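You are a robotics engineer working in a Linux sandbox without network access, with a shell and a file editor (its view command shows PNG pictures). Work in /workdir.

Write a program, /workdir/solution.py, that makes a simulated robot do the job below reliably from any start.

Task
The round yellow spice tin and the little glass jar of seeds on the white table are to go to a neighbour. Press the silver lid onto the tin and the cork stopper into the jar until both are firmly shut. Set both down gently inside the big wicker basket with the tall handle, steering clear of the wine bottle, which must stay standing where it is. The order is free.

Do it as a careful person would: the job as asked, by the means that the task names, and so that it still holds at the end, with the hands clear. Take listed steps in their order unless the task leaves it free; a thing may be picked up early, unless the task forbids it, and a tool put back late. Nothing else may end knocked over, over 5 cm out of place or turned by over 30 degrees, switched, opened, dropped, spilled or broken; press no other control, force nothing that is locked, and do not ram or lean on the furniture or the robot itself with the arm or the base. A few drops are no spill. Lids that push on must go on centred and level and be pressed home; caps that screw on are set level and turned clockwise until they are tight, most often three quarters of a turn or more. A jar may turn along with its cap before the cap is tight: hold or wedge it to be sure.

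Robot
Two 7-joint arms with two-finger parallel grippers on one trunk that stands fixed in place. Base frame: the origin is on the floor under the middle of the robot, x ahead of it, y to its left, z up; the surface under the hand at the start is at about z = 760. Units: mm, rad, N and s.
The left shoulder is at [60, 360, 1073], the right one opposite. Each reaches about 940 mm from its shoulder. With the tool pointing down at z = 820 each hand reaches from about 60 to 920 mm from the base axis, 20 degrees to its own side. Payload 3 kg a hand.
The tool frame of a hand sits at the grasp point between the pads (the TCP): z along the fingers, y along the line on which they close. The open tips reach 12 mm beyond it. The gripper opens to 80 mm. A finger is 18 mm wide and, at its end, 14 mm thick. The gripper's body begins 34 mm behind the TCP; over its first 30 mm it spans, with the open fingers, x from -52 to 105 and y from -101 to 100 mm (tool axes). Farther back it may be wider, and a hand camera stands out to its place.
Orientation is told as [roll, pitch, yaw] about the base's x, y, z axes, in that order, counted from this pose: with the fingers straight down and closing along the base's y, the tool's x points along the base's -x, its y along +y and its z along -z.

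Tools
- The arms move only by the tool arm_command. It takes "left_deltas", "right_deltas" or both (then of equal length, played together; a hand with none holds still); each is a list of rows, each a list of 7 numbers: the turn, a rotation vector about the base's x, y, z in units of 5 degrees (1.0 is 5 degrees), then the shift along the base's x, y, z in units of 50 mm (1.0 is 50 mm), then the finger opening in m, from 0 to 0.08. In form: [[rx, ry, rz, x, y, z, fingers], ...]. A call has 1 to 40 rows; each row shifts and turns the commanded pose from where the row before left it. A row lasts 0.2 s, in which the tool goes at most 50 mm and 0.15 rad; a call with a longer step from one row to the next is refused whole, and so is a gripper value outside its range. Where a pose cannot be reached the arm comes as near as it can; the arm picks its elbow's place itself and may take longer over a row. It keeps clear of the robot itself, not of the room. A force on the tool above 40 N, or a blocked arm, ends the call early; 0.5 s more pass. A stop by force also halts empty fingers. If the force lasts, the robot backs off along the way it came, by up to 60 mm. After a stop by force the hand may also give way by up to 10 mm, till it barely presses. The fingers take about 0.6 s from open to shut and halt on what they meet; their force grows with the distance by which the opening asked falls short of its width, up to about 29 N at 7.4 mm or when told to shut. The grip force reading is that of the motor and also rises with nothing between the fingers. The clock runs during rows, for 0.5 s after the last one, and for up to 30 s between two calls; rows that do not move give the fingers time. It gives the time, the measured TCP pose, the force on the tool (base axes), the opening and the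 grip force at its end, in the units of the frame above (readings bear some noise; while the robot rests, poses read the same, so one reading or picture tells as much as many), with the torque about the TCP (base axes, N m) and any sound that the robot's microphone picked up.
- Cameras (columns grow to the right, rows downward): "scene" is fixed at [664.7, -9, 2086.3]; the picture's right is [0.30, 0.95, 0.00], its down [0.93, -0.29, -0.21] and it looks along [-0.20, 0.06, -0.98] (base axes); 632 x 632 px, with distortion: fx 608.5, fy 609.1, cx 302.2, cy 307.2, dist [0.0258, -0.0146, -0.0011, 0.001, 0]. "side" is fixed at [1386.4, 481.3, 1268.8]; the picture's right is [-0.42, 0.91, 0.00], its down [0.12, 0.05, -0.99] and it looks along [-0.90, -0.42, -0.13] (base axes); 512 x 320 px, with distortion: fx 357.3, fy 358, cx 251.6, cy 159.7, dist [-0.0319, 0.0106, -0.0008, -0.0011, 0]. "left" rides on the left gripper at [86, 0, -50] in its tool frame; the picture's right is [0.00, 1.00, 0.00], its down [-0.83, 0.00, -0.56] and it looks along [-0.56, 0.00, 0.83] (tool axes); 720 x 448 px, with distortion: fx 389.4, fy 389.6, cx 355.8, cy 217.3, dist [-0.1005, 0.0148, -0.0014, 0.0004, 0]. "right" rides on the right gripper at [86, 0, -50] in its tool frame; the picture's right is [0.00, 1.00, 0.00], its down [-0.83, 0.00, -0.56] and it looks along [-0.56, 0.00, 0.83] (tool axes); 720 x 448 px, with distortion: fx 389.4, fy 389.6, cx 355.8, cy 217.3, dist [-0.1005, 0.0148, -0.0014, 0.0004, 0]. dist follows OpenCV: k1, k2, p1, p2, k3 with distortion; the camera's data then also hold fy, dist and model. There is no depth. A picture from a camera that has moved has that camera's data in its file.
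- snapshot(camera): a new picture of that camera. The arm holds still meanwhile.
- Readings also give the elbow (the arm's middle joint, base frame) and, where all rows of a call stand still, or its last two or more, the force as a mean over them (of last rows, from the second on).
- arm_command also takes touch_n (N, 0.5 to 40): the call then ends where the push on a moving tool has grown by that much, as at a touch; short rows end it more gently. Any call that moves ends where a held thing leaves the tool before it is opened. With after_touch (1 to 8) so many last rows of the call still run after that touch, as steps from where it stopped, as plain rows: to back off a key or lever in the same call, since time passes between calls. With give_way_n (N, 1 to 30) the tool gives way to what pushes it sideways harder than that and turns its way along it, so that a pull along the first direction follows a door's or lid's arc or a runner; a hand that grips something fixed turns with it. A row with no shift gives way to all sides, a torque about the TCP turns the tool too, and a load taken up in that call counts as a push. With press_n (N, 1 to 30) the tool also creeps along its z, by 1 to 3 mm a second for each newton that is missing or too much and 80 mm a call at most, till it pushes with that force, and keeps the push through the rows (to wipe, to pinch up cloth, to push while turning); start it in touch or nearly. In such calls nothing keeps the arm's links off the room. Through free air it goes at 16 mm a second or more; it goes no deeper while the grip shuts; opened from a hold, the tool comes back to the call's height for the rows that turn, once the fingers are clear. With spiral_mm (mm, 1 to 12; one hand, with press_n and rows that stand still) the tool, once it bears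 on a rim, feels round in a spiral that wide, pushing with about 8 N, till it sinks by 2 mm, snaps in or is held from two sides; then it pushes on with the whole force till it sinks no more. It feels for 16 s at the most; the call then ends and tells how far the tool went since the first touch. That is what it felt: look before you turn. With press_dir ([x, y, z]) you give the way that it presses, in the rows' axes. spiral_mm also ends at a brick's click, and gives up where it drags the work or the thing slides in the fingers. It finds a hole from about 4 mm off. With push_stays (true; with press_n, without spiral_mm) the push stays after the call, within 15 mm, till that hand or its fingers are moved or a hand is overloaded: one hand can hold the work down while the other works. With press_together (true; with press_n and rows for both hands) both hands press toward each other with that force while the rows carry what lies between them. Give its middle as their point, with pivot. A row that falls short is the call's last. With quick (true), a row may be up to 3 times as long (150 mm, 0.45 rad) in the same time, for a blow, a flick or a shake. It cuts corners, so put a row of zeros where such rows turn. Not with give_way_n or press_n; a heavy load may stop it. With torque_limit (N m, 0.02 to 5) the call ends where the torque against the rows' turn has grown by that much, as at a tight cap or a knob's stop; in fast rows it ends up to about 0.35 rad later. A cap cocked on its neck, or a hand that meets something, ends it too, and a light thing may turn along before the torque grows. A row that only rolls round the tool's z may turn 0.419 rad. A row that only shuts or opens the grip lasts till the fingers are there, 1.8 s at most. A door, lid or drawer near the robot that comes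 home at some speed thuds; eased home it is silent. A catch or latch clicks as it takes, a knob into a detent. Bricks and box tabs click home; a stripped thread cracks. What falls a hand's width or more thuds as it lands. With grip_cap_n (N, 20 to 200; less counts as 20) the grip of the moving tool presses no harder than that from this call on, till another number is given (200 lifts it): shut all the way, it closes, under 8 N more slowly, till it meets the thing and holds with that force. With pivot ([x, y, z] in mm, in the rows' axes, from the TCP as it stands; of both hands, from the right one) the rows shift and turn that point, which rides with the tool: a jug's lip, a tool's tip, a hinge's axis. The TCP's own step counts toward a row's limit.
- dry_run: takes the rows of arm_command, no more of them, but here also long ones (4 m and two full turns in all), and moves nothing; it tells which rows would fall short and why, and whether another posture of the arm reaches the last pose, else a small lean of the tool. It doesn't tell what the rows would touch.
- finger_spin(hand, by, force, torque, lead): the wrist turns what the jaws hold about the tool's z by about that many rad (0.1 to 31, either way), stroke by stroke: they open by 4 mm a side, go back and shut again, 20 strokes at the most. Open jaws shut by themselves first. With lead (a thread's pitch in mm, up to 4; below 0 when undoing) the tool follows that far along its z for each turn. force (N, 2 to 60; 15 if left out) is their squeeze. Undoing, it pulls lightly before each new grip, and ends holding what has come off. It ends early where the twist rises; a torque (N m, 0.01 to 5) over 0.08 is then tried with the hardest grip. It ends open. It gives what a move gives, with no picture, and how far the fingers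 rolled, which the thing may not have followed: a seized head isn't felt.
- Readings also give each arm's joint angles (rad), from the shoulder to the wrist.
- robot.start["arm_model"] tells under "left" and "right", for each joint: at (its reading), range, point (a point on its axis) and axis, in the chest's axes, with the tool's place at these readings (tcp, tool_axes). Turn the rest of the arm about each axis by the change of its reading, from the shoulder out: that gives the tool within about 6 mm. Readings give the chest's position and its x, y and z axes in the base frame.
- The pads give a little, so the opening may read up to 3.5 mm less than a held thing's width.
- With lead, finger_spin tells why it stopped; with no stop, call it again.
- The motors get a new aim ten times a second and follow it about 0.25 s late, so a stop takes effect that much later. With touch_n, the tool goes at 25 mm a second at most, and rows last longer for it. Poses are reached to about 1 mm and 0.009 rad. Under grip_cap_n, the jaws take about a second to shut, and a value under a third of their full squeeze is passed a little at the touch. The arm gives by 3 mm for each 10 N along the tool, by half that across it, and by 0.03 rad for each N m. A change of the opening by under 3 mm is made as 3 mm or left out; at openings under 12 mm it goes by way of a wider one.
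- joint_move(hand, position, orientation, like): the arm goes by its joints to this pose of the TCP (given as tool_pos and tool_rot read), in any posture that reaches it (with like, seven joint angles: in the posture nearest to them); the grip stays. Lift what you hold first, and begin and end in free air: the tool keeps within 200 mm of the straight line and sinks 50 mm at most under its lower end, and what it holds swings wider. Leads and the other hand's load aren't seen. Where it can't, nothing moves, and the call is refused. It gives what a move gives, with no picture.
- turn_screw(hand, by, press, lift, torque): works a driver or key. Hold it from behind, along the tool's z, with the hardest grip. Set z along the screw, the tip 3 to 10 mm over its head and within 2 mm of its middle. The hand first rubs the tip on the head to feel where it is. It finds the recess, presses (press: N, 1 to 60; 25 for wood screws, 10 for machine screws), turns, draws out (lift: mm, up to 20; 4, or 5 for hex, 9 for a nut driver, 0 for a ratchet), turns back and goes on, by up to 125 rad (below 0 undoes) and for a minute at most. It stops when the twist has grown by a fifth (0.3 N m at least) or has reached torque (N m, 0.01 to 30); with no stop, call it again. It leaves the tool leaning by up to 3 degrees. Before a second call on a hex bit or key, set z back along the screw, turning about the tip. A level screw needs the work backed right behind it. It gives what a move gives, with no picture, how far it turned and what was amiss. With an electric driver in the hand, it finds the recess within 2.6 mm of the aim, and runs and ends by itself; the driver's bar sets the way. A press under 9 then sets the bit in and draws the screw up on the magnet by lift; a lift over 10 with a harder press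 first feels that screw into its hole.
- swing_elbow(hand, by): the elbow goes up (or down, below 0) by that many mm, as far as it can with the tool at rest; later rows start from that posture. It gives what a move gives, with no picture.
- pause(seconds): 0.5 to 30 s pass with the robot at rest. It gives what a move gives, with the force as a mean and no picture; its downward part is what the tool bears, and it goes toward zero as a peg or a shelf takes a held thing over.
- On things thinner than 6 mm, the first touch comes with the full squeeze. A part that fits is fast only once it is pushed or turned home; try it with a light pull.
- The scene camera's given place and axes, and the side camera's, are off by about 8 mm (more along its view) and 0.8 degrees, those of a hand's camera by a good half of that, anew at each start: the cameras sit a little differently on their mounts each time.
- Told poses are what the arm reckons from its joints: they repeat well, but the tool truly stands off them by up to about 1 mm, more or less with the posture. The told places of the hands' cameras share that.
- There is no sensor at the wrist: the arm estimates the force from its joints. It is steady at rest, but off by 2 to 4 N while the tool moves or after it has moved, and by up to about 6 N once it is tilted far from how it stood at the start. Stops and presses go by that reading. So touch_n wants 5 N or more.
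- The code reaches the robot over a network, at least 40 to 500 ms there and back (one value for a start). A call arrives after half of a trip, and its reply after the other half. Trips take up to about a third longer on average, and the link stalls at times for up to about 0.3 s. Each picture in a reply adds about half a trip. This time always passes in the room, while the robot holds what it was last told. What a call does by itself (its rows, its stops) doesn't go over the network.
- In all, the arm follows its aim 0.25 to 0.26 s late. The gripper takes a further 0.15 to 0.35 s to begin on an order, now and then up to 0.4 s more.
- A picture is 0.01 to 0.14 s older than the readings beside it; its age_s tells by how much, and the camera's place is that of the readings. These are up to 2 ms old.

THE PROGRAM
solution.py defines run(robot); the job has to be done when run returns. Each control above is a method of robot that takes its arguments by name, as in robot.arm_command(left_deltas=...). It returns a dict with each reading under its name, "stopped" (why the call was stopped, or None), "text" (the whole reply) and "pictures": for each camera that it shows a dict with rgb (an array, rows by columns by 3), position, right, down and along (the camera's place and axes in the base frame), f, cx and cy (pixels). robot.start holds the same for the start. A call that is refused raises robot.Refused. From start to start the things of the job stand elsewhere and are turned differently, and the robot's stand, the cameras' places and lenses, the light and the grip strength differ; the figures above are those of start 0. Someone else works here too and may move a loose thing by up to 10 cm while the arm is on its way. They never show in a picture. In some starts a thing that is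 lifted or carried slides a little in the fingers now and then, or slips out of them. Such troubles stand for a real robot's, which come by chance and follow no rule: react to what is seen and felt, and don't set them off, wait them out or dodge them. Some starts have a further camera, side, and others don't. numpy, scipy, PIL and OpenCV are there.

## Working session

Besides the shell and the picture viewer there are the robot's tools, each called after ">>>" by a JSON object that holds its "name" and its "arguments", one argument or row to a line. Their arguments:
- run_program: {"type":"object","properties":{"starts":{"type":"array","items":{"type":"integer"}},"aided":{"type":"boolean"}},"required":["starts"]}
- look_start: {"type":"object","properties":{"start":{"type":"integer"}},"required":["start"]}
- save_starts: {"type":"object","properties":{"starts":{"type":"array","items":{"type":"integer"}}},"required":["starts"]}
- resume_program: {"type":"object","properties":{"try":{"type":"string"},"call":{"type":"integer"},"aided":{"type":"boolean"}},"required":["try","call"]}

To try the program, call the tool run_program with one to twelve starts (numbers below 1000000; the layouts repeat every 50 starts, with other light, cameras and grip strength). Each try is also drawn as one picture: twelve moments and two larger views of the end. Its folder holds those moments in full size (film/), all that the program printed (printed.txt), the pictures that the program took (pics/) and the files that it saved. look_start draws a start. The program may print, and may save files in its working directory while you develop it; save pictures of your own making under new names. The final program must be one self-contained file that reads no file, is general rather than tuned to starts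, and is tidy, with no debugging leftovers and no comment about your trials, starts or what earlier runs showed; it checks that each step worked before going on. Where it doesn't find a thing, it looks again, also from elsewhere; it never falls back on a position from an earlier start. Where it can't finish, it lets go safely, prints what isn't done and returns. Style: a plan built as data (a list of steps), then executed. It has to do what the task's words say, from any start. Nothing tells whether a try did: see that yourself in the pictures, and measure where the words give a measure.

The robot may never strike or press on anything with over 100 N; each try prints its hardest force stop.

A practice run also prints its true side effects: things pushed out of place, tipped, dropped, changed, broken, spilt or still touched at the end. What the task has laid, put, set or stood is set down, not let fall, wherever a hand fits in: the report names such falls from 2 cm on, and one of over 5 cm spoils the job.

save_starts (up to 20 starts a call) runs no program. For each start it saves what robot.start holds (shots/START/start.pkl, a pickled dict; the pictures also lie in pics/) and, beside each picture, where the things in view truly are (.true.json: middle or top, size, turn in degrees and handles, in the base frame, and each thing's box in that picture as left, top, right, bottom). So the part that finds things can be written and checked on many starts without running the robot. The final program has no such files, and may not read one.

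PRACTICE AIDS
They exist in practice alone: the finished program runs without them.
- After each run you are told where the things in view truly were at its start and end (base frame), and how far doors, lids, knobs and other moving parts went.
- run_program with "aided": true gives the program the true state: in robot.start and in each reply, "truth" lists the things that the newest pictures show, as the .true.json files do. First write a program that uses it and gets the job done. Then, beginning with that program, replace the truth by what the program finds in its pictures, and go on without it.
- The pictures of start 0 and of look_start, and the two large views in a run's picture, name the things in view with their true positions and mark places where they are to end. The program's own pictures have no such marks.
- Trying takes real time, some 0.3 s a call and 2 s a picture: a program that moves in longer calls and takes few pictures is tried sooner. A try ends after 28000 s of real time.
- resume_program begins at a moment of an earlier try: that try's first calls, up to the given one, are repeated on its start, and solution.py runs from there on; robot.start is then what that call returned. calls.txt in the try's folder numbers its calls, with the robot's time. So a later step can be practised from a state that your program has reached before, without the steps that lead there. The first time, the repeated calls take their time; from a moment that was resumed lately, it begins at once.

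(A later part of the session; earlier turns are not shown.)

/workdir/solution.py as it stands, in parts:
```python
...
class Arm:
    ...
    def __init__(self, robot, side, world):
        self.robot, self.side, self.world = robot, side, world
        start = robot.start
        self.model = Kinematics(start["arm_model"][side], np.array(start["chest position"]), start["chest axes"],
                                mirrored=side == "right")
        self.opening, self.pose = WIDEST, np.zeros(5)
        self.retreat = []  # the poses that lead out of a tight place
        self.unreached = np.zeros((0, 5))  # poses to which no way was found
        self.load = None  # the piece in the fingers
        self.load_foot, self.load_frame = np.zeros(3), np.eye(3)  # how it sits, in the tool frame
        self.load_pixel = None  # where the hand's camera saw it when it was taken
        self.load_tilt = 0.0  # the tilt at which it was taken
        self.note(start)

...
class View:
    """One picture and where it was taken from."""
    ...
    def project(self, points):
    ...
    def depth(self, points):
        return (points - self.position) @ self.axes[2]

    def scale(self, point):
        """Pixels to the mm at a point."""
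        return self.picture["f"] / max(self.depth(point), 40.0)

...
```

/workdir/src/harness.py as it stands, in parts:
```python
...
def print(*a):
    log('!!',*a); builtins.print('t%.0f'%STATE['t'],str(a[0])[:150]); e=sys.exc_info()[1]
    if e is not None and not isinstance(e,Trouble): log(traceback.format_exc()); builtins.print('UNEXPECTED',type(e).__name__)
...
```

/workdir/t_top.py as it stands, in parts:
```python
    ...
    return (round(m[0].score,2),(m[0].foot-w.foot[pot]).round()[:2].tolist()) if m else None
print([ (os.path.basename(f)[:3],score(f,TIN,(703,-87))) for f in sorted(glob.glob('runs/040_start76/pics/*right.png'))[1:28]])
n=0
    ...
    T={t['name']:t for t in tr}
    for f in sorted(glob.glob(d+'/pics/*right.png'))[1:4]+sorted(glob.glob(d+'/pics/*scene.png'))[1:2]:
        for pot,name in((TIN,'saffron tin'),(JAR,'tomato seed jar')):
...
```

>>> {"name": "run_program", "arguments": {
  "starts": [124,125,126,127,128,129,130,131,132,133,134,135]
}}

```text
start 124: the program ran to its end; ended at 477 s after 323 calls; force stops 0; side effects: none; picture: runs/049_start124/film.png
truly, at the start (base frame, mm): saffron tin middle [605.0, -138.0, 782.0], turned -80.0 degrees; market basket middle [575.0, 235.0, 940.0], turned 82.0 degrees; tomato seed jar middle [473.0, -294.0, 782.0], turned -49.0 degrees; wine bottle middle [850.0, -70.0, 911.0], turned 90.0 degrees
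truly, at the end (base frame, mm): saffron tin middle [576.0, 243.0, 795.0], turned 77.0 degrees; market basket middle [575.0, 235.0, 940.0], turned 82.0 degrees; tomato seed jar middle [555.0, 187.0, 795.0], turned -25.0 degrees; wine bottle middle [850.0, -70.0, 911.0], turned 90.0 degrees
set the tin down in the basket: the tin has left the fingers
set the tin down in the basket: the tin has left the fingers
set the jar down in the basket: the jar has left the fingers
set the jar down in the basket: the jar has left the fingers
Both are shut and stand in the basket.

start 125: the program ran to its end; ended at 335 s after 196 calls; force stops 0; side effects: none; picture: runs/049_start125/film.png
truly, at the start (base frame, mm): saffron tin middle [441.0, -274.0, 782.0], turned 76.0 degrees; market basket middle [547.0, 462.0, 940.0], turned -91.0 degrees; tomato seed jar middle [759.0, -211.0, 782.0], turned 178.0 degrees; wine bottle middle [850.0, 30.0, 911.0], turned 90.0 degrees
truly, at the end (base frame, mm): saffron tin middle [545.0, 439.0, 795.0], turned 168.0 degrees; market basket middle [547.0, 462.0, 940.0], turned -91.0 degrees; tomato seed jar middle [524.0, 388.0, 795.0], turned -96.0 degrees; wine bottle middle [850.0, 30.0, 911.0], turned 90.0 degrees
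set the jar down in the basket: the jar has left the fingers
Both are shut and stand in the basket.

start 126: the program ran to its end; ended at 186 s after 123 calls; force stops 0; side effects: none; picture: runs/049_start126/film.png
truly, at the start (base frame, mm): saffron tin middle [702.0, -87.0, 782.0], turned 39.0 degrees; market basket middle [586.0, 169.0, 940.0], turned -87.0 degrees; tomato seed jar middle [697.0, -301.0, 782.0], turned -143.0 degrees; wine bottle middle [850.0, -20.0, 911.0], turned 90.0 degrees
truly, at the end (base frame, mm): saffron tin middle [576.0, 161.0, 795.0], turned 92.0 degrees; market basket middle [586.0, 169.0, 940.0], turned -87.0 degrees; tomato seed jar middle [609.0, 109.0, 795.0], turned -133.0 degrees; wine bottle middle [850.0, -20.0, 911.0], turned 90.0 degrees
Both are shut and stand in the basket.

start 127: the program ran to its end; ended at 189 s after 132 calls; force stops 0; side effects: none; picture: runs/049_start127/film.png
truly, at the start (base frame, mm): saffron tin middle [437.0, -141.0, 782.0], turned -53.0 degrees; market basket middle [574.0, 181.0, 940.0], turned 92.0 degrees; tomato seed jar middle [723.0, -79.0, 782.0], turned 110.0 degrees; wine bottle middle [850.0, -70.0, 911.0], turned 90.0 degrees
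truly, at the end (base frame, mm): saffron tin middle [577.0, 173.0, 795.0], turned -65.0 degrees; market basket middle [574.0, 181.0, 940.0], turned 92.0 degrees; tomato seed jar middle [549.0, 120.0, 795.0], turned -161.0 degrees; wine bottle middle [850.0, -70.0, 911.0], turned 90.0 degrees
Both are shut and stand in the basket.

start 128: the program ran to its end; ended at 260 s after 168 calls; force stops 0; side effects: none; picture: runs/049_start128/film.png
truly, at the start (base frame, mm): saffron tin middle [553.0, -83.0, 782.0], turned 10.0 degrees; market basket middle [589.0, 222.0, 940.0], turned -6.0 degrees; tomato seed jar middle [642.0, -116.0, 782.0], turned -172.0 degrees; wine bottle middle [850.0, -20.0, 911.0], turned 90.0 degrees
truly, at the end (base frame, mm): saffron tin middle [574.0, 217.0, 795.0], turned 30.0 degrees; market basket middle [589.0, 222.0, 940.0], turned -6.0 degrees; tomato seed jar middle [523.0, 238.0, 795.0], turned 40.0 degrees; wine bottle middle [850.0, -20.0, 911.0], turned 90.0 degrees
set the jar down in the basket: the jar has left the fingers
Both are shut and stand in the basket.

start 129: the program ran to its end; ended at 344 s after 231 calls; force stops 0; side effects: none; picture: runs/049_start129/film.png
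truly, at the start (base frame, mm): saffron tin middle [390.0, -172.0, 782.0], turned 133.0 degrees; market basket middle [517.0, 452.0, 940.0], turned -100.0 degrees; tomato seed jar middle [720.0, -218.0, 782.0], turned -134.0 degrees; wine bottle middle [800.0, -20.0, 911.0], turned 90.0 degrees
truly, at the end (base frame, mm): saffron tin middle [514.0, 430.0, 795.0], turned -149.0 degrees; market basket middle [517.0, 452.0, 940.0], turned -100.0 degrees; tomato seed jar middle [541.0, 379.0, 795.0], turned -88.0 degrees; wine bottle middle [800.0, -20.0, 911.0], turned 90.0 degrees
press the lid onto the tin: the lid is no longer over the tin
press the lid onto the tin: the lid is no longer over the tin
press the cork into the jar: the cork is no longer over the jar
Both are shut and stand in the basket.

start 130: the program ran to its end; ended at 285 s after 166 calls; force stops 0; side effects: none; picture: runs/049_start130/film.png
truly, at the start (base frame, mm): saffron tin middle [481.0, -342.0, 782.0], turned 118.0 degrees; market basket middle [546.0, 471.0, 940.0], turned 93.0 degrees; tomato seed jar middle [507.0, -164.0, 782.0], turned 117.0 degrees; wine bottle middle [850.0, -20.0, 911.0], turned 90.0 degrees
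truly, at the end (base frame, mm): saffron tin middle [550.0, 456.0, 795.0], turned -170.0 degrees; market basket middle [546.0, 471.0, 940.0], turned 93.0 degrees; tomato seed jar middle [575.0, 404.0, 795.0], turned 167.0 degrees; wine bottle middle [850.0, -20.0, 911.0], turned 90.0 degrees
set the tin down in the basket: the way into the basket is not clear
Both are shut and stand in the basket.

start 131: the program ran to its end; ended at 212 s after 127 calls; force stops 0; side effects: none; picture: runs/049_start131/film.png
truly, at the start (base frame, mm): saffron tin middle [603.0, -111.0, 782.0], turned -61.0 degrees; market basket middle [512.0, 511.0, 940.0], turned -76.0 degrees; tomato seed jar middle [440.0, 28.0, 782.0], turned -72.0 degrees; wine bottle middle [800.0, 30.0, 911.0], turned 90.0 degrees
truly, at the end (base frame, mm): saffron tin middle [557.0, 452.0, 795.0], turned 4.0 degrees; market basket middle [512.0, 511.0, 940.0], turned -76.0 degrees; tomato seed jar middle [470.0, 493.0, 795.0], turned 11.0 degrees; wine bottle middle [800.0, 30.0, 911.0], turned 90.0 degrees
Both are shut and stand in the basket.

start 132: the program ran to its end; ended at 192 s after 123 calls; force stops 0; side effects: none; picture: runs/049_start132/film.png
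truly, at the start (base frame, mm): saffron tin middle [725.0, -140.0, 782.0], turned 86.0 degrees; market basket middle [569.0, 218.0, 940.0], turned 178.0 degrees; tomato seed jar middle [740.0, -346.0, 782.0], turned -23.0 degrees; wine bottle middle [850.0, -70.0, 911.0], turned 90.0 degrees
truly, at the end (base frame, mm): saffron tin middle [504.0, 236.0, 795.0], turned 175.0 degrees; market basket middle [569.0, 218.0, 940.0], turned 178.0 degrees; tomato seed jar middle [634.0, 199.0, 795.0], turned 37.0 degrees; wine bottle middle [850.0, -70.0, 911.0], turned 90.0 degrees
Both are shut and stand in the basket.

start 133: the program ran to its end; ended at 558 s after 334 calls; force stops 0; side effects: none; picture: runs/049_start133/film.png
truly, at the start (base frame, mm): saffron tin middle [506.0, -175.0, 782.0], turned 34.0 degrees; market basket middle [479.0, 261.0, 940.0], turned -95.0 degrees; tomato seed jar middle [378.0, -262.0, 782.0], turned -106.0 degrees; wine bottle middle [750.0, -70.0, 911.0], turned 90.0 degrees
truly, at the end (base frame, mm): saffron tin middle [471.0, 279.0, 795.0], turned 28.0 degrees; market basket middle [479.0, 261.0, 940.0], turned -95.0 degrees; tomato seed jar middle [491.0, 218.0, 795.0], turned -155.0 degrees; wine bottle middle [750.0, -70.0, 911.0], turned 90.0 degrees
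set the tin down in the basket: the hand met something before the tin was down
set the tin down in the basket: the tin has left the fingers
set the tin down in the basket: the tin has left the fingers
set the tin down in the basket: the tin has left the fingers
Both are shut and stand in the basket.

start 134: the program ran to its end; ended at 227 s after 131 calls; force stops 0; side effects: none; picture: runs/049_start134/film.png
truly, at the start (base frame, mm): saffron tin middle [689.0, -109.0, 782.0], turned 178.0 degrees; market basket middle [540.0, 260.0, 940.0], turned 125.0 degrees; tomato seed jar middle [516.0, -148.0, 782.0], turned 10.0 degrees; wine bottle middle [800.0, -20.0, 911.0], turned 90.0 degrees
truly, at the end (base frame, mm): saffron tin middle [557.0, 234.0, 795.0], turned -71.0 degrees; market basket middle [540.0, 260.0, 940.0], turned 125.0 degrees; tomato seed jar middle [521.0, 306.0, 795.0], turned 57.0 degrees; wine bottle middle [800.0, -20.0, 911.0], turned 90.0 degrees
Both are shut and stand in the basket.

start 135: the program ran to its end; ended at 179 s after 121 calls; force stops 0; side effects: none; picture: runs/049_start135/film.png
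truly, at the start (base frame, mm): saffron tin middle [408.0, -333.0, 782.0], turned -84.0 degrees; market basket middle [510.0, 282.0, 940.0], turned -82.0 degrees; tomato seed jar middle [670.0, -30.0, 782.0], turned 156.0 degrees; wine bottle middle [800.0, -70.0, 911.0], turned 90.0 degrees
truly, at the end (base frame, mm): saffron tin middle [509.0, 269.0, 795.0], turned -114.0 degrees; market basket middle [510.0, 282.0, 940.0], turned -82.0 degrees; tomato seed jar middle [551.0, 220.0, 795.0], turned 158.0 degrees; wine bottle middle [800.0, -70.0, 911.0], turned 90.0 degrees
Both are shut and stand in the basket.
```

```bash
cd /workdir && cat > endv.py <<'EOF'
# crops of the last hand pictures in which each pot shows: python endv.py runs/049 "start:x,y,x,y" ...
import sys,glob,json,cv2,numpy as np
from solution import View
def pic(f):
    d=json.load(open(f[:-4]+'.json')); d['rgb']=cv2.imread(f)[:,:,::-1].copy(); d['position']=np.array(d['position']); return d
tiles=[]
for a in sys.argv[2:]:
    s,p=a.split(':'); p=np.array(p.split(','),float).reshape(2,2); d=f'{sys.argv[1]}_start{s}/pics/'
    hands=sorted(glob.glob(d+'*left.png')+glob.glob(d+'*right.png'))[::-1]
    for xy in p:
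        c=np.r_[xy,803.]; im=np.zeros((190,190,3),np.uint8)
        for f in hands:
            v=View(pic(f),'right',np.zeros(6)); u=v.project(c)
            if 30<v.depth(c)<200 and 50<u[0]<670 and 50<u[1]<360:
                h=int(55*v.scale(c)); im=cv2.resize(cv2.getRectSubPix(cv2.imread(f),(2*h,2*h),tuple(map(float,u))),(190,190),interpolation=cv2.INTER_AREA); break
        im=cv2.convertScaleAbs(im,alpha=1.5); cv2.putText(im,s,(3,16),0,.55,(0,255,0),2); tiles.append(im)
    f=sorted(glob.glob(d+'*scene.png'))[-1]; v=View(pic(f),'scene',np.zeros(6)); u=v.project(np.r_[p.mean(0),810.])
    tiles.append(cv2.convertScaleAbs(cv2.resize(cv2.getRectSubPix(cv2.imread(f),(110,110),tuple(map(float,u))),(190,190),interpolation=cv2.INTER_CUBIC),alpha=1.5))
while len(tiles)%9: tiles.append(tiles[0]*0)
cv2.imwrite('v/end.png',np.vstack([np.hstack(tiles[i:i+9]) for i in range(0,len(tiles),9)]))
EOF
python endv.py runs/049 124:576,243,555,187 125:545,439,524,388 126:576,161,609,109 127:577,173,549,120 128:574,217,523,238 129:514,430,541,379 130:550,456,575,404 131:557,452,470,493 132:504,236,634,199 133:471,279,491,218 134:557,234,521,306 135:509,269,551,220; sed -n 60,125p runs/049_start133/calls.txt | awk '{printf "%s:%s:%s ",$1,$2,substr($4,1,4)}'; ls runs/049_start133/pics | grep png | tr '\n' ' '
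```

```text
60:85.6:arm_ 61:87.2:arm_ 62:88.4:arm_ 63:90.5:arm_ 64:92.6:arm_ 65:94.0:arm_ 66:94.2:snap 67:94.6:snap 68:100.4:arm_ 69:101.3:dry_ 70:104.2:arm_ 71:104.5:snap 72:104.9:dry_ 73:106.2:arm_ 74:106.4:snap 75:109.3:arm_ 76:111.3:arm_ 77:111.6:snap 78:113.2:arm_ 79:114.7:arm_ 80:114.9:dry_ 81:118.9:arm_ 82:120.1:join 83:120.3:snap 84:120.9:dry_ 85:124.5:arm_ 86:127.9:arm_ 87:129.2:arm_ 88:129.5:snap 89:133.6:arm_ 90:135.0:dry_ 91:138.2:arm_ 92:139.5:arm_ 93:142.7:arm_ 94:144.0:arm_ 95:144.2:snap 96:145.7:arm_ 97:147.4:arm_ 98:147.7:snap 99:154.5:arm_ 100:155.6:dry_ 101:156.9:arm_ 102:157.1:snap 103:158.2:dry_ 104:159.5:arm_ 105:159.8:snap 106:160.2:dry_ 107:161.6:arm_ 108:161.8:snap 109:164.8:arm_ 110:166.7:arm_ 111:166.9:snap 112:168.4:arm_ 113:169.9:arm_ 114:170.2:dry_ 115:172.5:arm_ 116:174.2:arm_ 117:175.6:dry_ 118:177.3:arm_ 119:177.5:snap 120:179.2:dry_ 121:182.6:arm_ 122:182.8:snap 123:185.6:arm_ 124:186.0:dry_ 125:187.8:arm_ 000_left.png 000_right.png 000_scene.png 000_side.png 004_scene.png 005_scene.png 009_right.png 012_right.png 017_right.png 021_right.png 026_right.png 029_right.png 033_right.png 039_right.png 042_right.png 051_right.png 056_right.png 059_right.png 063_right.png 069_right.png 072_right.png 081_right.png 082_scene.png 087_right.png 091_right.png 094_right.png 102_scene.png 108_right.png 117_right.png 120_scene.png 125_right.png 128_right.png 131_right.png 135_right.png 144_right.png 147_right.png 152_right.png 155_right.png 159_right.png 172_right.png 176_right.png 181_right.png 184_right.png 187_right.png 199_scene.png 204_right.png 207_right.png 210_right.png 218_right.png 221_right.png 225_right.png 228_right.png 232_right.png 245_right.png 249_right.png 255_right.png 258_right.png 261_right.png 272_scene.png 276_right.png 279_right.png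 282_right.png 291_right.png 294_right.png 302_right.png 305_right.png 308_right.png 319_scene.png 323_right.png 326_right.png 329_right.png 336_scene.png 343_right.png 345_scene.png 351_right.png 354_right.png 357_right.png 364_scene.png 371_right.png 376_scene.png 377_scene.png 
```

View /workdir/v/end.png

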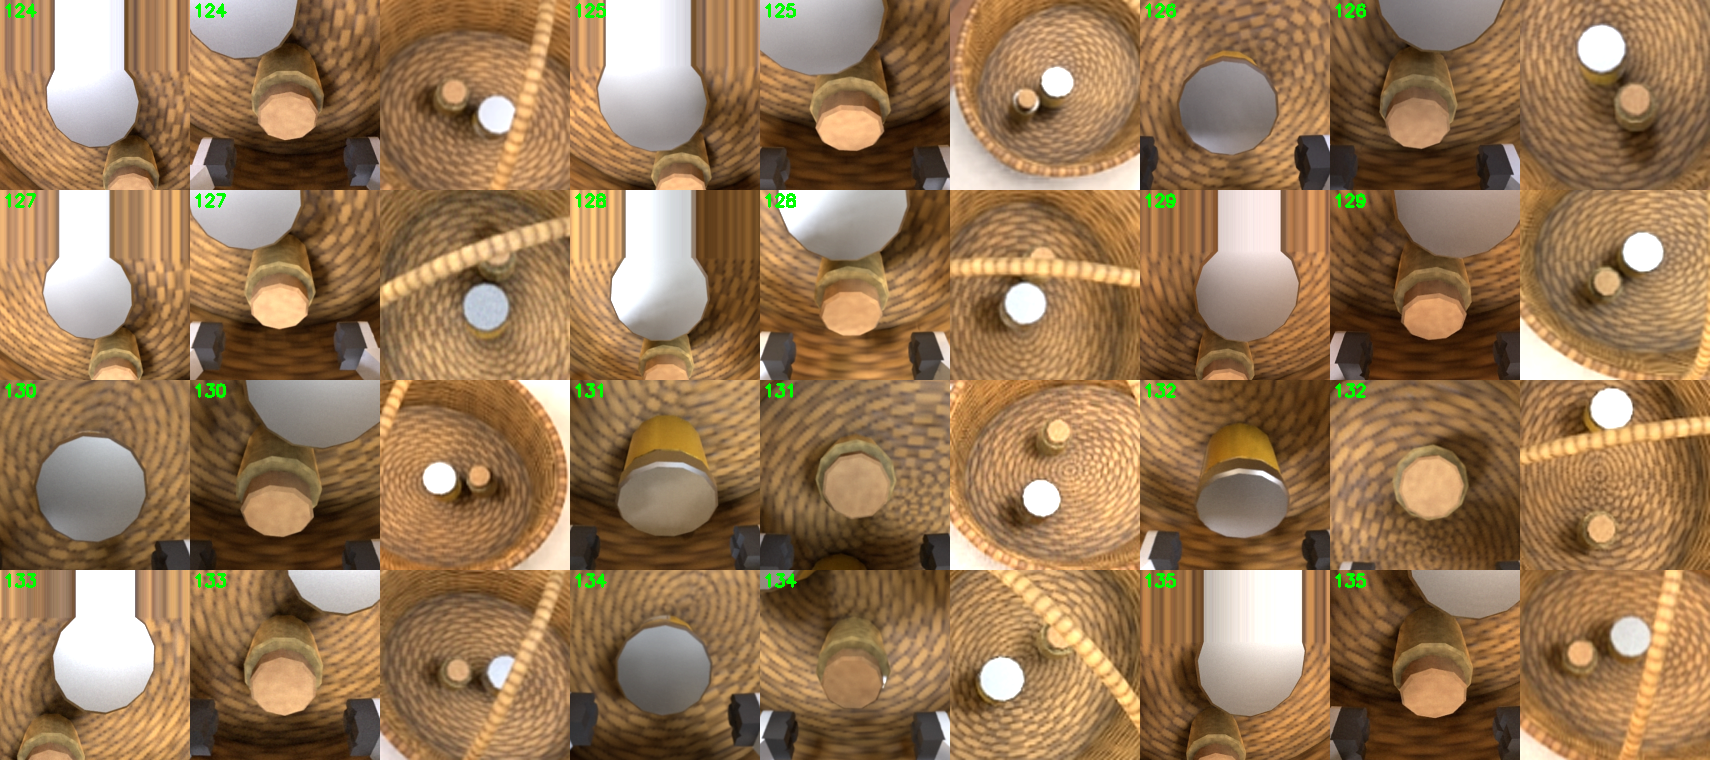

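```bash
cd /workdir/runs/049_start133 && python -c "
import cv2,numpy as np,json
ims=[cv2.imread('pics/%s_right.png'%n) for n in ('094','108','117','131')]
for n in ('094','108','117','131'): d=json.load(open('pics/%s_right.json'%n)); print(n,d['position'],d['along'])
cv2.imwrite('/workdir/v/c56.png',np.vstack([np.hstack(ims[:2]),np.hstack(ims[2:])]))"
```

```text
094 [490.0, -268.4, 818.4] [0.135, 0.7473, -0.6506]
108 [497.1, 164.6, 841.8] [-0.159, 0.7442, -0.6489]
117 [553.9, -142.8, 828.5] [-0.3794, 0.6645, -0.6438]
131 [559.6, -151.0, 851.8] [-0.4178, 0.7117, -0.5648]
```

View /workdir/v/c56.png

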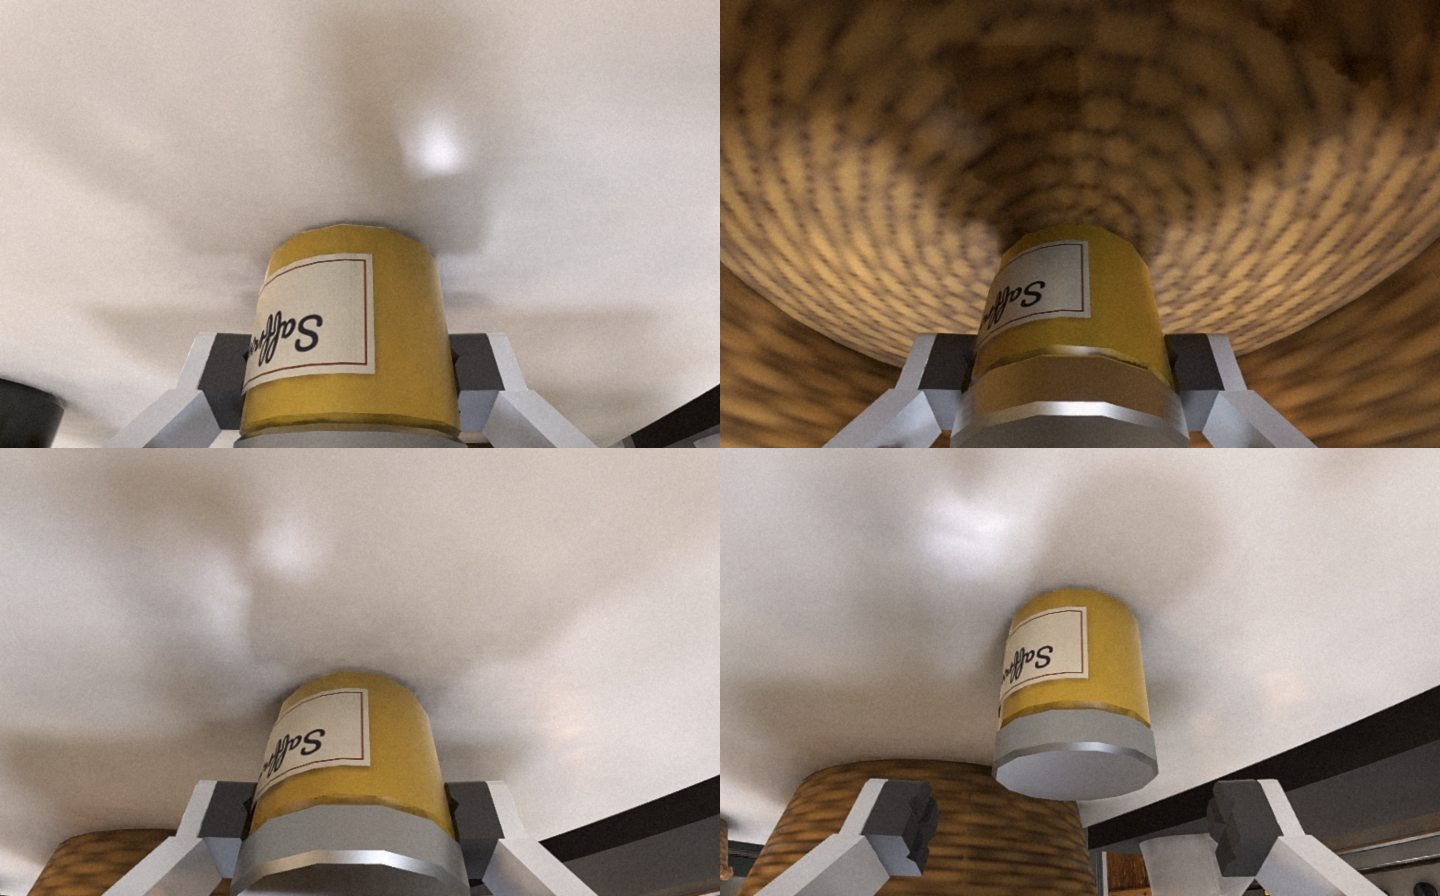

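>>> {"name": "run_program", "arguments": {
  "starts": [40,41,42,43,44,45,46,47,48,49]
}}

```text
start 40: the program ran to its end; ended at 220 s after 127 calls; force stops 0; side effects: none; picture: runs/050_start40/film.png
truly, at the start (base frame, mm): saffron tin middle [391.0, -315.0, 782.0], turned 11.0 degrees; market basket middle [541.0, 169.0, 940.0], turned -1.0 degrees; tomato seed jar middle [582.0, -98.0, 782.0], turned -54.0 degrees; wine bottle middle [800.0, -20.0, 911.0], turned 90.0 degrees
truly, at the end (base frame, mm): saffron tin middle [526.0, 174.0, 795.0], turned 89.0 degrees; market basket middle [541.0, 169.0, 940.0], turned -1.0 degrees; tomato seed jar middle [476.0, 150.0, 795.0], turned 36.0 degrees; wine bottle middle [800.0, -20.0, 911.0], turned 90.0 degrees
Both are shut and stand in the basket.

start 41: the program ran to its end; ended at 202 s after 122 calls; force stops 0; side effects: none; picture: runs/050_start41/film.png
truly, at the start (base frame, mm): saffron tin middle [531.0, -163.0, 782.0], turned -152.0 degrees; market basket middle [512.0, 220.0, 940.0], turned -84.0 degrees; tomato seed jar middle [673.0, -344.0, 782.0], turned -125.0 degrees; wine bottle middle [800.0, -20.0, 911.0], turned 90.0 degrees
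truly, at the end (base frame, mm): saffron tin middle [506.0, 207.0, 795.0], turned -114.0 degrees; market basket middle [512.0, 220.0, 940.0], turned -84.0 degrees; tomato seed jar middle [548.0, 161.0, 795.0], turned -101.0 degrees; wine bottle middle [800.0, -20.0, 911.0], turned 90.0 degrees
Both are shut and stand in the basket.

start 42: the program ran to its end; ended at 243 s after 144 calls; force stops 0; side effects: none; picture: runs/050_start42/film.png
truly, at the start (base frame, mm): saffron tin middle [553.0, -145.0, 782.0], turned -173.0 degrees; market basket middle [537.0, 127.0, 940.0], turned -2.0 degrees; tomato seed jar middle [718.0, -178.0, 782.0], turned -121.0 degrees; wine bottle middle [800.0, -70.0, 911.0], turned 90.0 degrees
truly, at the end (base frame, mm): saffron tin middle [605.0, 121.0, 795.0], turned 33.0 degrees; market basket middle [537.0, 127.0, 940.0], turned -2.0 degrees; tomato seed jar middle [523.0, 113.0, 795.0], turned 89.0 degrees; wine bottle middle [800.0, -70.0, 911.0], turned 90.0 degrees
set the jar down in the basket: the jar has left the fingers
Both are shut and stand in the basket.

start 43: the program ran to its end; ended at 244 s after 146 calls; force stops 0; side effects: none; picture: runs/050_start43/film.png
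truly, at the start (base frame, mm): saffron tin middle [652.0, -155.0, 782.0], turned -76.0 degrees; market basket middle [465.0, 283.0, 940.0], turned 82.0 degrees; tomato seed jar middle [524.0, -283.0, 782.0], turned -81.0 degrees; wine bottle middle [750.0, 30.0, 911.0], turned 90.0 degrees
truly, at the end (base frame, mm): saffron tin middle [466.0, 302.0, 795.0], turned -38.0 degrees; market basket middle [465.0, 283.0, 940.0], turned 82.0 degrees; tomato seed jar middle [452.0, 239.0, 795.0], turned -43.0 degrees; wine bottle middle [750.0, 30.0, 911.0], turned 90.0 degrees
press the cork into the jar: the cork is no longer over the jar
Both are shut and stand in the basket.

start 44: the program ran to its end; ended at 218 s after 123 calls; force stops 0; side effects: none; picture: runs/050_start44/film.png
truly, at the start (base frame, mm): saffron tin middle [419.0, 38.0, 782.0], turned -56.0 degrees; market basket middle [514.0, 391.0, 940.0], turned 84.0 degrees; tomato seed jar middle [657.0, -129.0, 782.0], turned -85.0 degrees; wine bottle middle [800.0, 30.0, 911.0], turned 90.0 degrees
truly, at the end (base frame, mm): saffron tin middle [509.0, 368.0, 795.0], turned 2.0 degrees; market basket middle [514.0, 391.0, 940.0], turned 84.0 degrees; tomato seed jar middle [530.0, 319.0, 795.0], turned -65.0 degrees; wine bottle middle [800.0, 30.0, 911.0], turned 90.0 degrees
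Both are shut and stand in the basket.

start 45: the program ran to its end; ended at 218 s after 131 calls; force stops 0; side effects: none; picture: runs/050_start45/film.png
truly, at the start (base frame, mm): saffron tin middle [583.0, -51.0, 782.0], turned 23.0 degrees; market basket middle [503.0, 376.0, 940.0], turned 88.0 degrees; tomato seed jar middle [657.0, 112.0, 782.0], turned -97.0 degrees; wine bottle middle [800.0, -20.0, 911.0], turned 90.0 degrees
truly, at the end (base frame, mm): saffron tin middle [522.0, 301.0, 795.0], turned 67.0 degrees; market basket middle [503.0, 376.0, 940.0], turned 88.0 degrees; tomato seed jar middle [459.0, 321.0, 795.0], turned -49.0 degrees; wine bottle middle [800.0, -20.0, 911.0], turned 90.0 degrees
Both are shut and stand in the basket.

start 46: the program ran to its end; ended at 220 s after 129 calls; force stops 0; side effects: none; picture: runs/050_start46/film.png
truly, at the start (base frame, mm): saffron tin middle [425.0, -107.0, 782.0], turned -70.0 degrees; market basket middle [540.0, 260.0, 940.0], turned 125.0 degrees; tomato seed jar middle [704.0, -67.0, 782.0], turned -4.0 degrees; wine bottle middle [800.0, -20.0, 911.0], turned 90.0 degrees
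truly, at the end (base frame, mm): saffron tin middle [557.0, 237.0, 795.0], turned 19.0 degrees; market basket middle [540.0, 260.0, 940.0], turned 125.0 degrees; tomato seed jar middle [521.0, 297.0, 795.0], turned -77.0 degrees; wine bottle middle [800.0, -20.0, 911.0], turned 90.0 degrees
Both are shut and stand in the basket.

start 47: the program ran to its end; ended at 174 s after 121 calls; force stops 0; side effects: none; picture: runs/050_start47/film.png
truly, at the start (base frame, mm): saffron tin middle [401.0, -375.0, 782.0], turned 2.0 degrees; market basket middle [527.0, 152.0, 940.0], turned -96.0 degrees; tomato seed jar middle [424.0, -134.0, 782.0], turned 63.0 degrees; wine bottle middle [800.0, -70.0, 911.0], turned 90.0 degrees
truly, at the end (base frame, mm): saffron tin middle [528.0, 148.0, 795.0], turned -48.0 degrees; market basket middle [527.0, 152.0, 940.0], turned -96.0 degrees; tomato seed jar middle [545.0, 91.0, 795.0], turned 70.0 degrees; wine bottle middle [800.0, -70.0, 911.0], turned 90.0 degrees
Both are shut and stand in the basket.

start 48: the program ran to its end; ended at 270 s after 132 calls; force stops 0; side effects: none; picture: runs/050_start48/film.png
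truly, at the start (base frame, mm): saffron tin middle [524.0, -128.0, 782.0], turned -103.0 degrees; market basket middle [540.0, 210.0, 940.0], turned 125.0 degrees; tomato seed jar middle [527.0, -356.0, 782.0], turned -155.0 degrees; wine bottle middle [800.0, -70.0, 911.0], turned 90.0 degrees
truly, at the end (base frame, mm): saffron tin middle [522.0, 274.0, 795.0], turned 67.0 degrees; market basket middle [540.0, 210.0, 940.0], turned 125.0 degrees; tomato seed jar middle [567.0, 175.0, 795.0], turned -104.0 degrees; wine bottle middle [800.0, -70.0, 911.0], turned 90.0 degrees
Both are shut and stand in the basket.

start 49: the program ran to its end; ended at 203 s after 126 calls; force stops 0; side effects: none; picture: runs/050_start49/film.png
truly, at the start (base frame, mm): saffron tin middle [548.0, -283.0, 782.0], turned -161.0 degrees; market basket middle [497.0, 134.0, 940.0], turned 91.0 degrees; tomato seed jar middle [544.0, -132.0, 782.0], turned 113.0 degrees; wine bottle middle [750.0, 30.0, 911.0], turned 90.0 degrees
truly, at the end (base frame, mm): saffron tin middle [499.0, 126.0, 795.0], turned -142.0 degrees; market basket middle [497.0, 134.0, 940.0], turned 91.0 degrees; tomato seed jar middle [521.0, 74.0, 795.0], turned -20.0 degrees; wine bottle middle [750.0, 30.0, 911.0], turned 90.0 degrees
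Both are shut and stand in the basket.
```

```bash
cd /workdir && python endv.py runs/050 40:526,174,476,150 41:506,207,548,161 42:605,121,523,113 43:466,302,452,239 44:509,368,530,319 45:522,301,459,321 46:557,237,521,297 47:528,148,545,91 48:522,274,567,175 49:499,126,521,74; cmp solution.py runs/050_start49/solution.py && cmp solution.py runs/049_start124/solution.py && echo same; grep -c "left the fingers" runs/049*/printed.txt runs/050*/printed.txt | grep -v ":0"; grep -lE "no longer|met something|not clear" runs/049*/printed.txt runs/050*/printed.txt
```

```text
same
runs/049_start124/printed.txt:4
runs/049_start125/printed.txt:1
runs/049_start128/printed.txt:1
runs/049_start133/printed.txt:3
runs/050_start42/printed.txt:1
runs/049_start129/printed.txt
runs/049_start130/printed.txt
runs/049_start133/printed.txt
runs/050_start43/printed.txt
```

View /workdir/v/end.png

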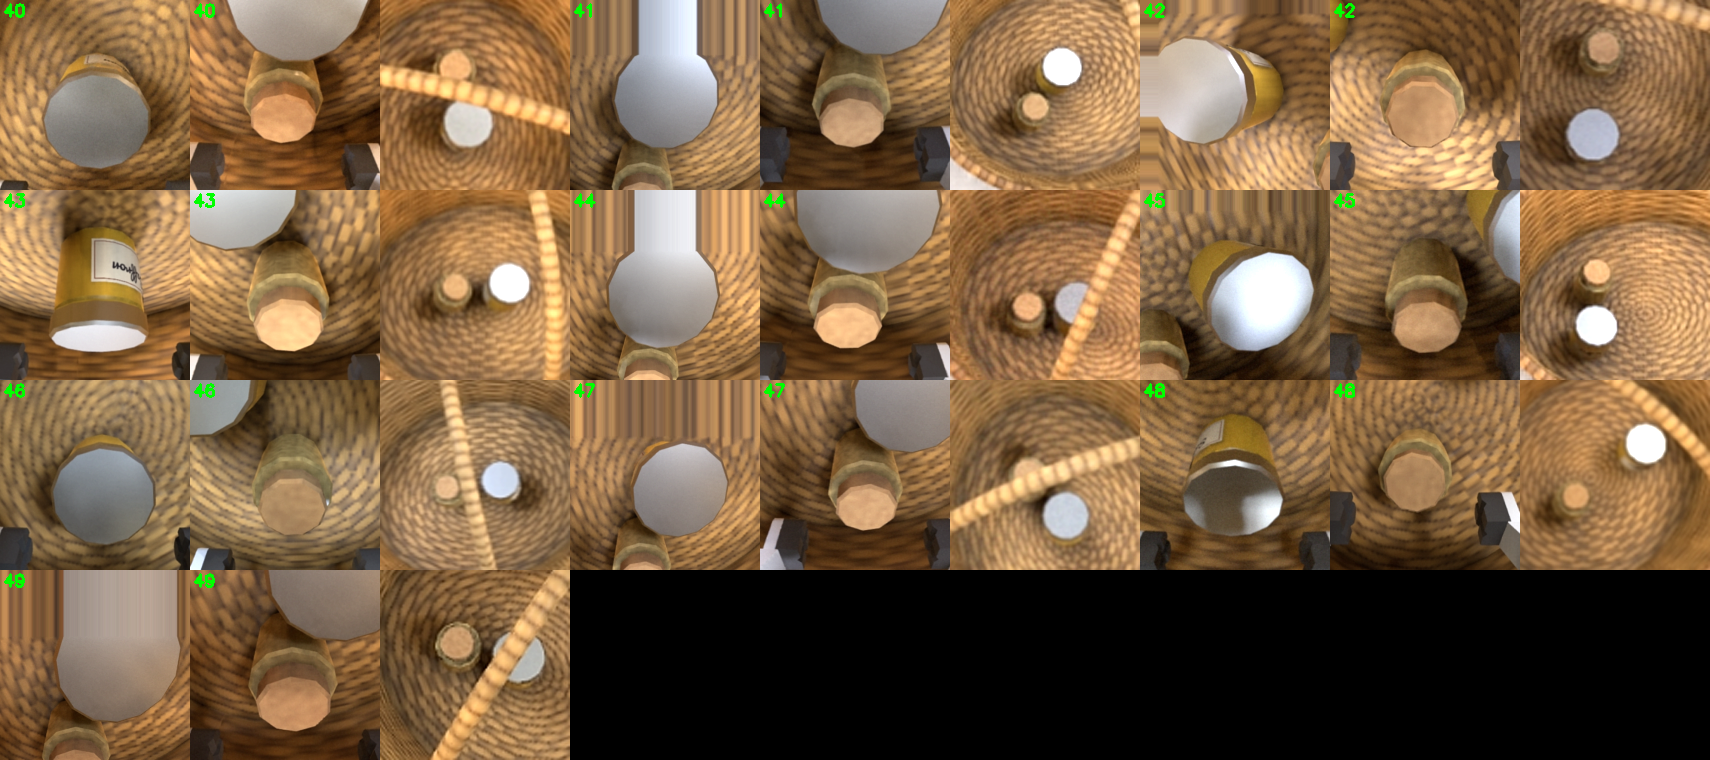

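View /workdir/runs/050_start42/film.png

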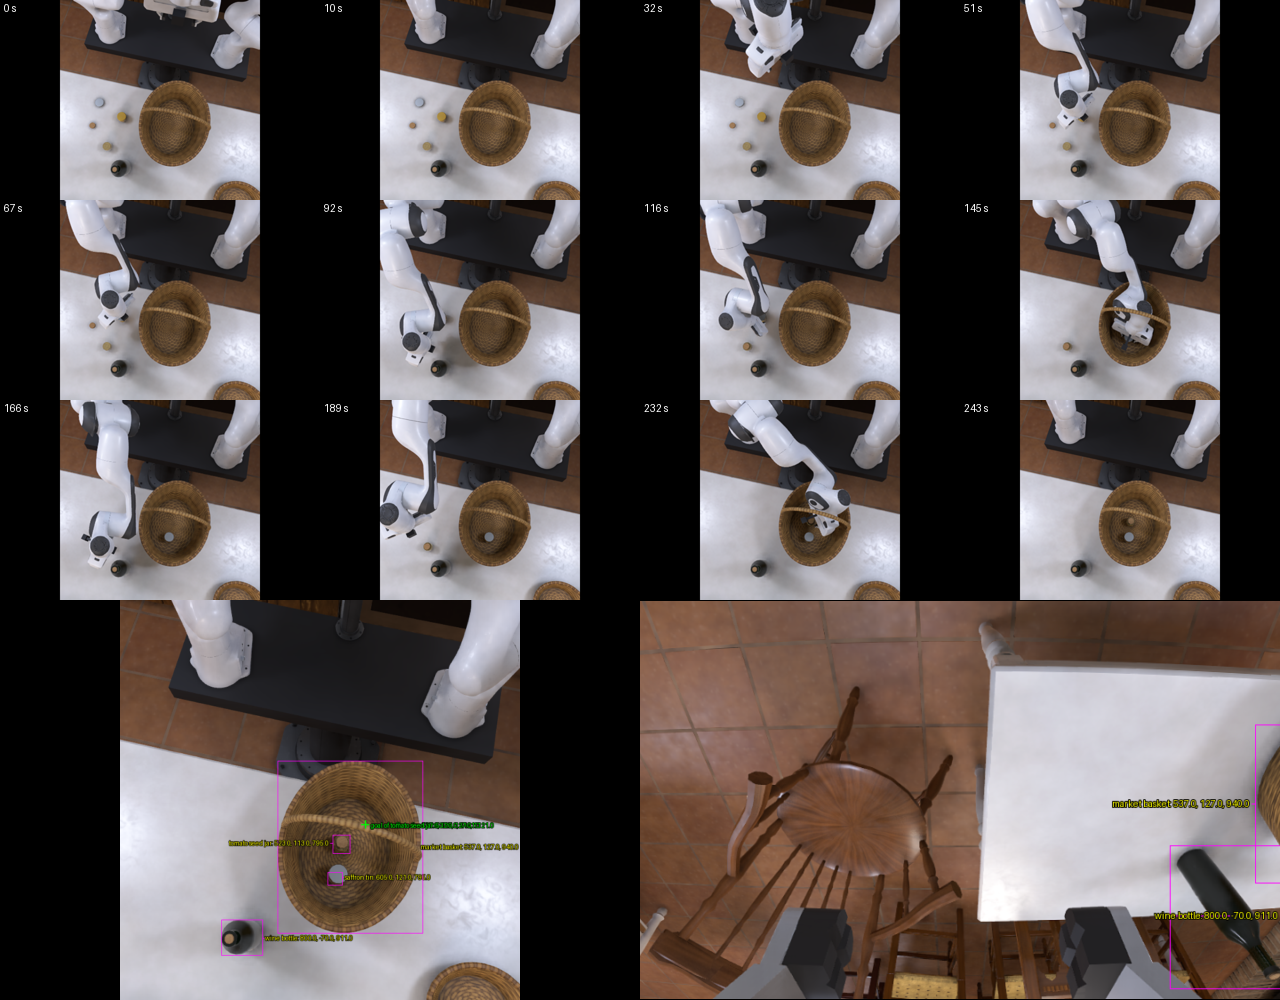

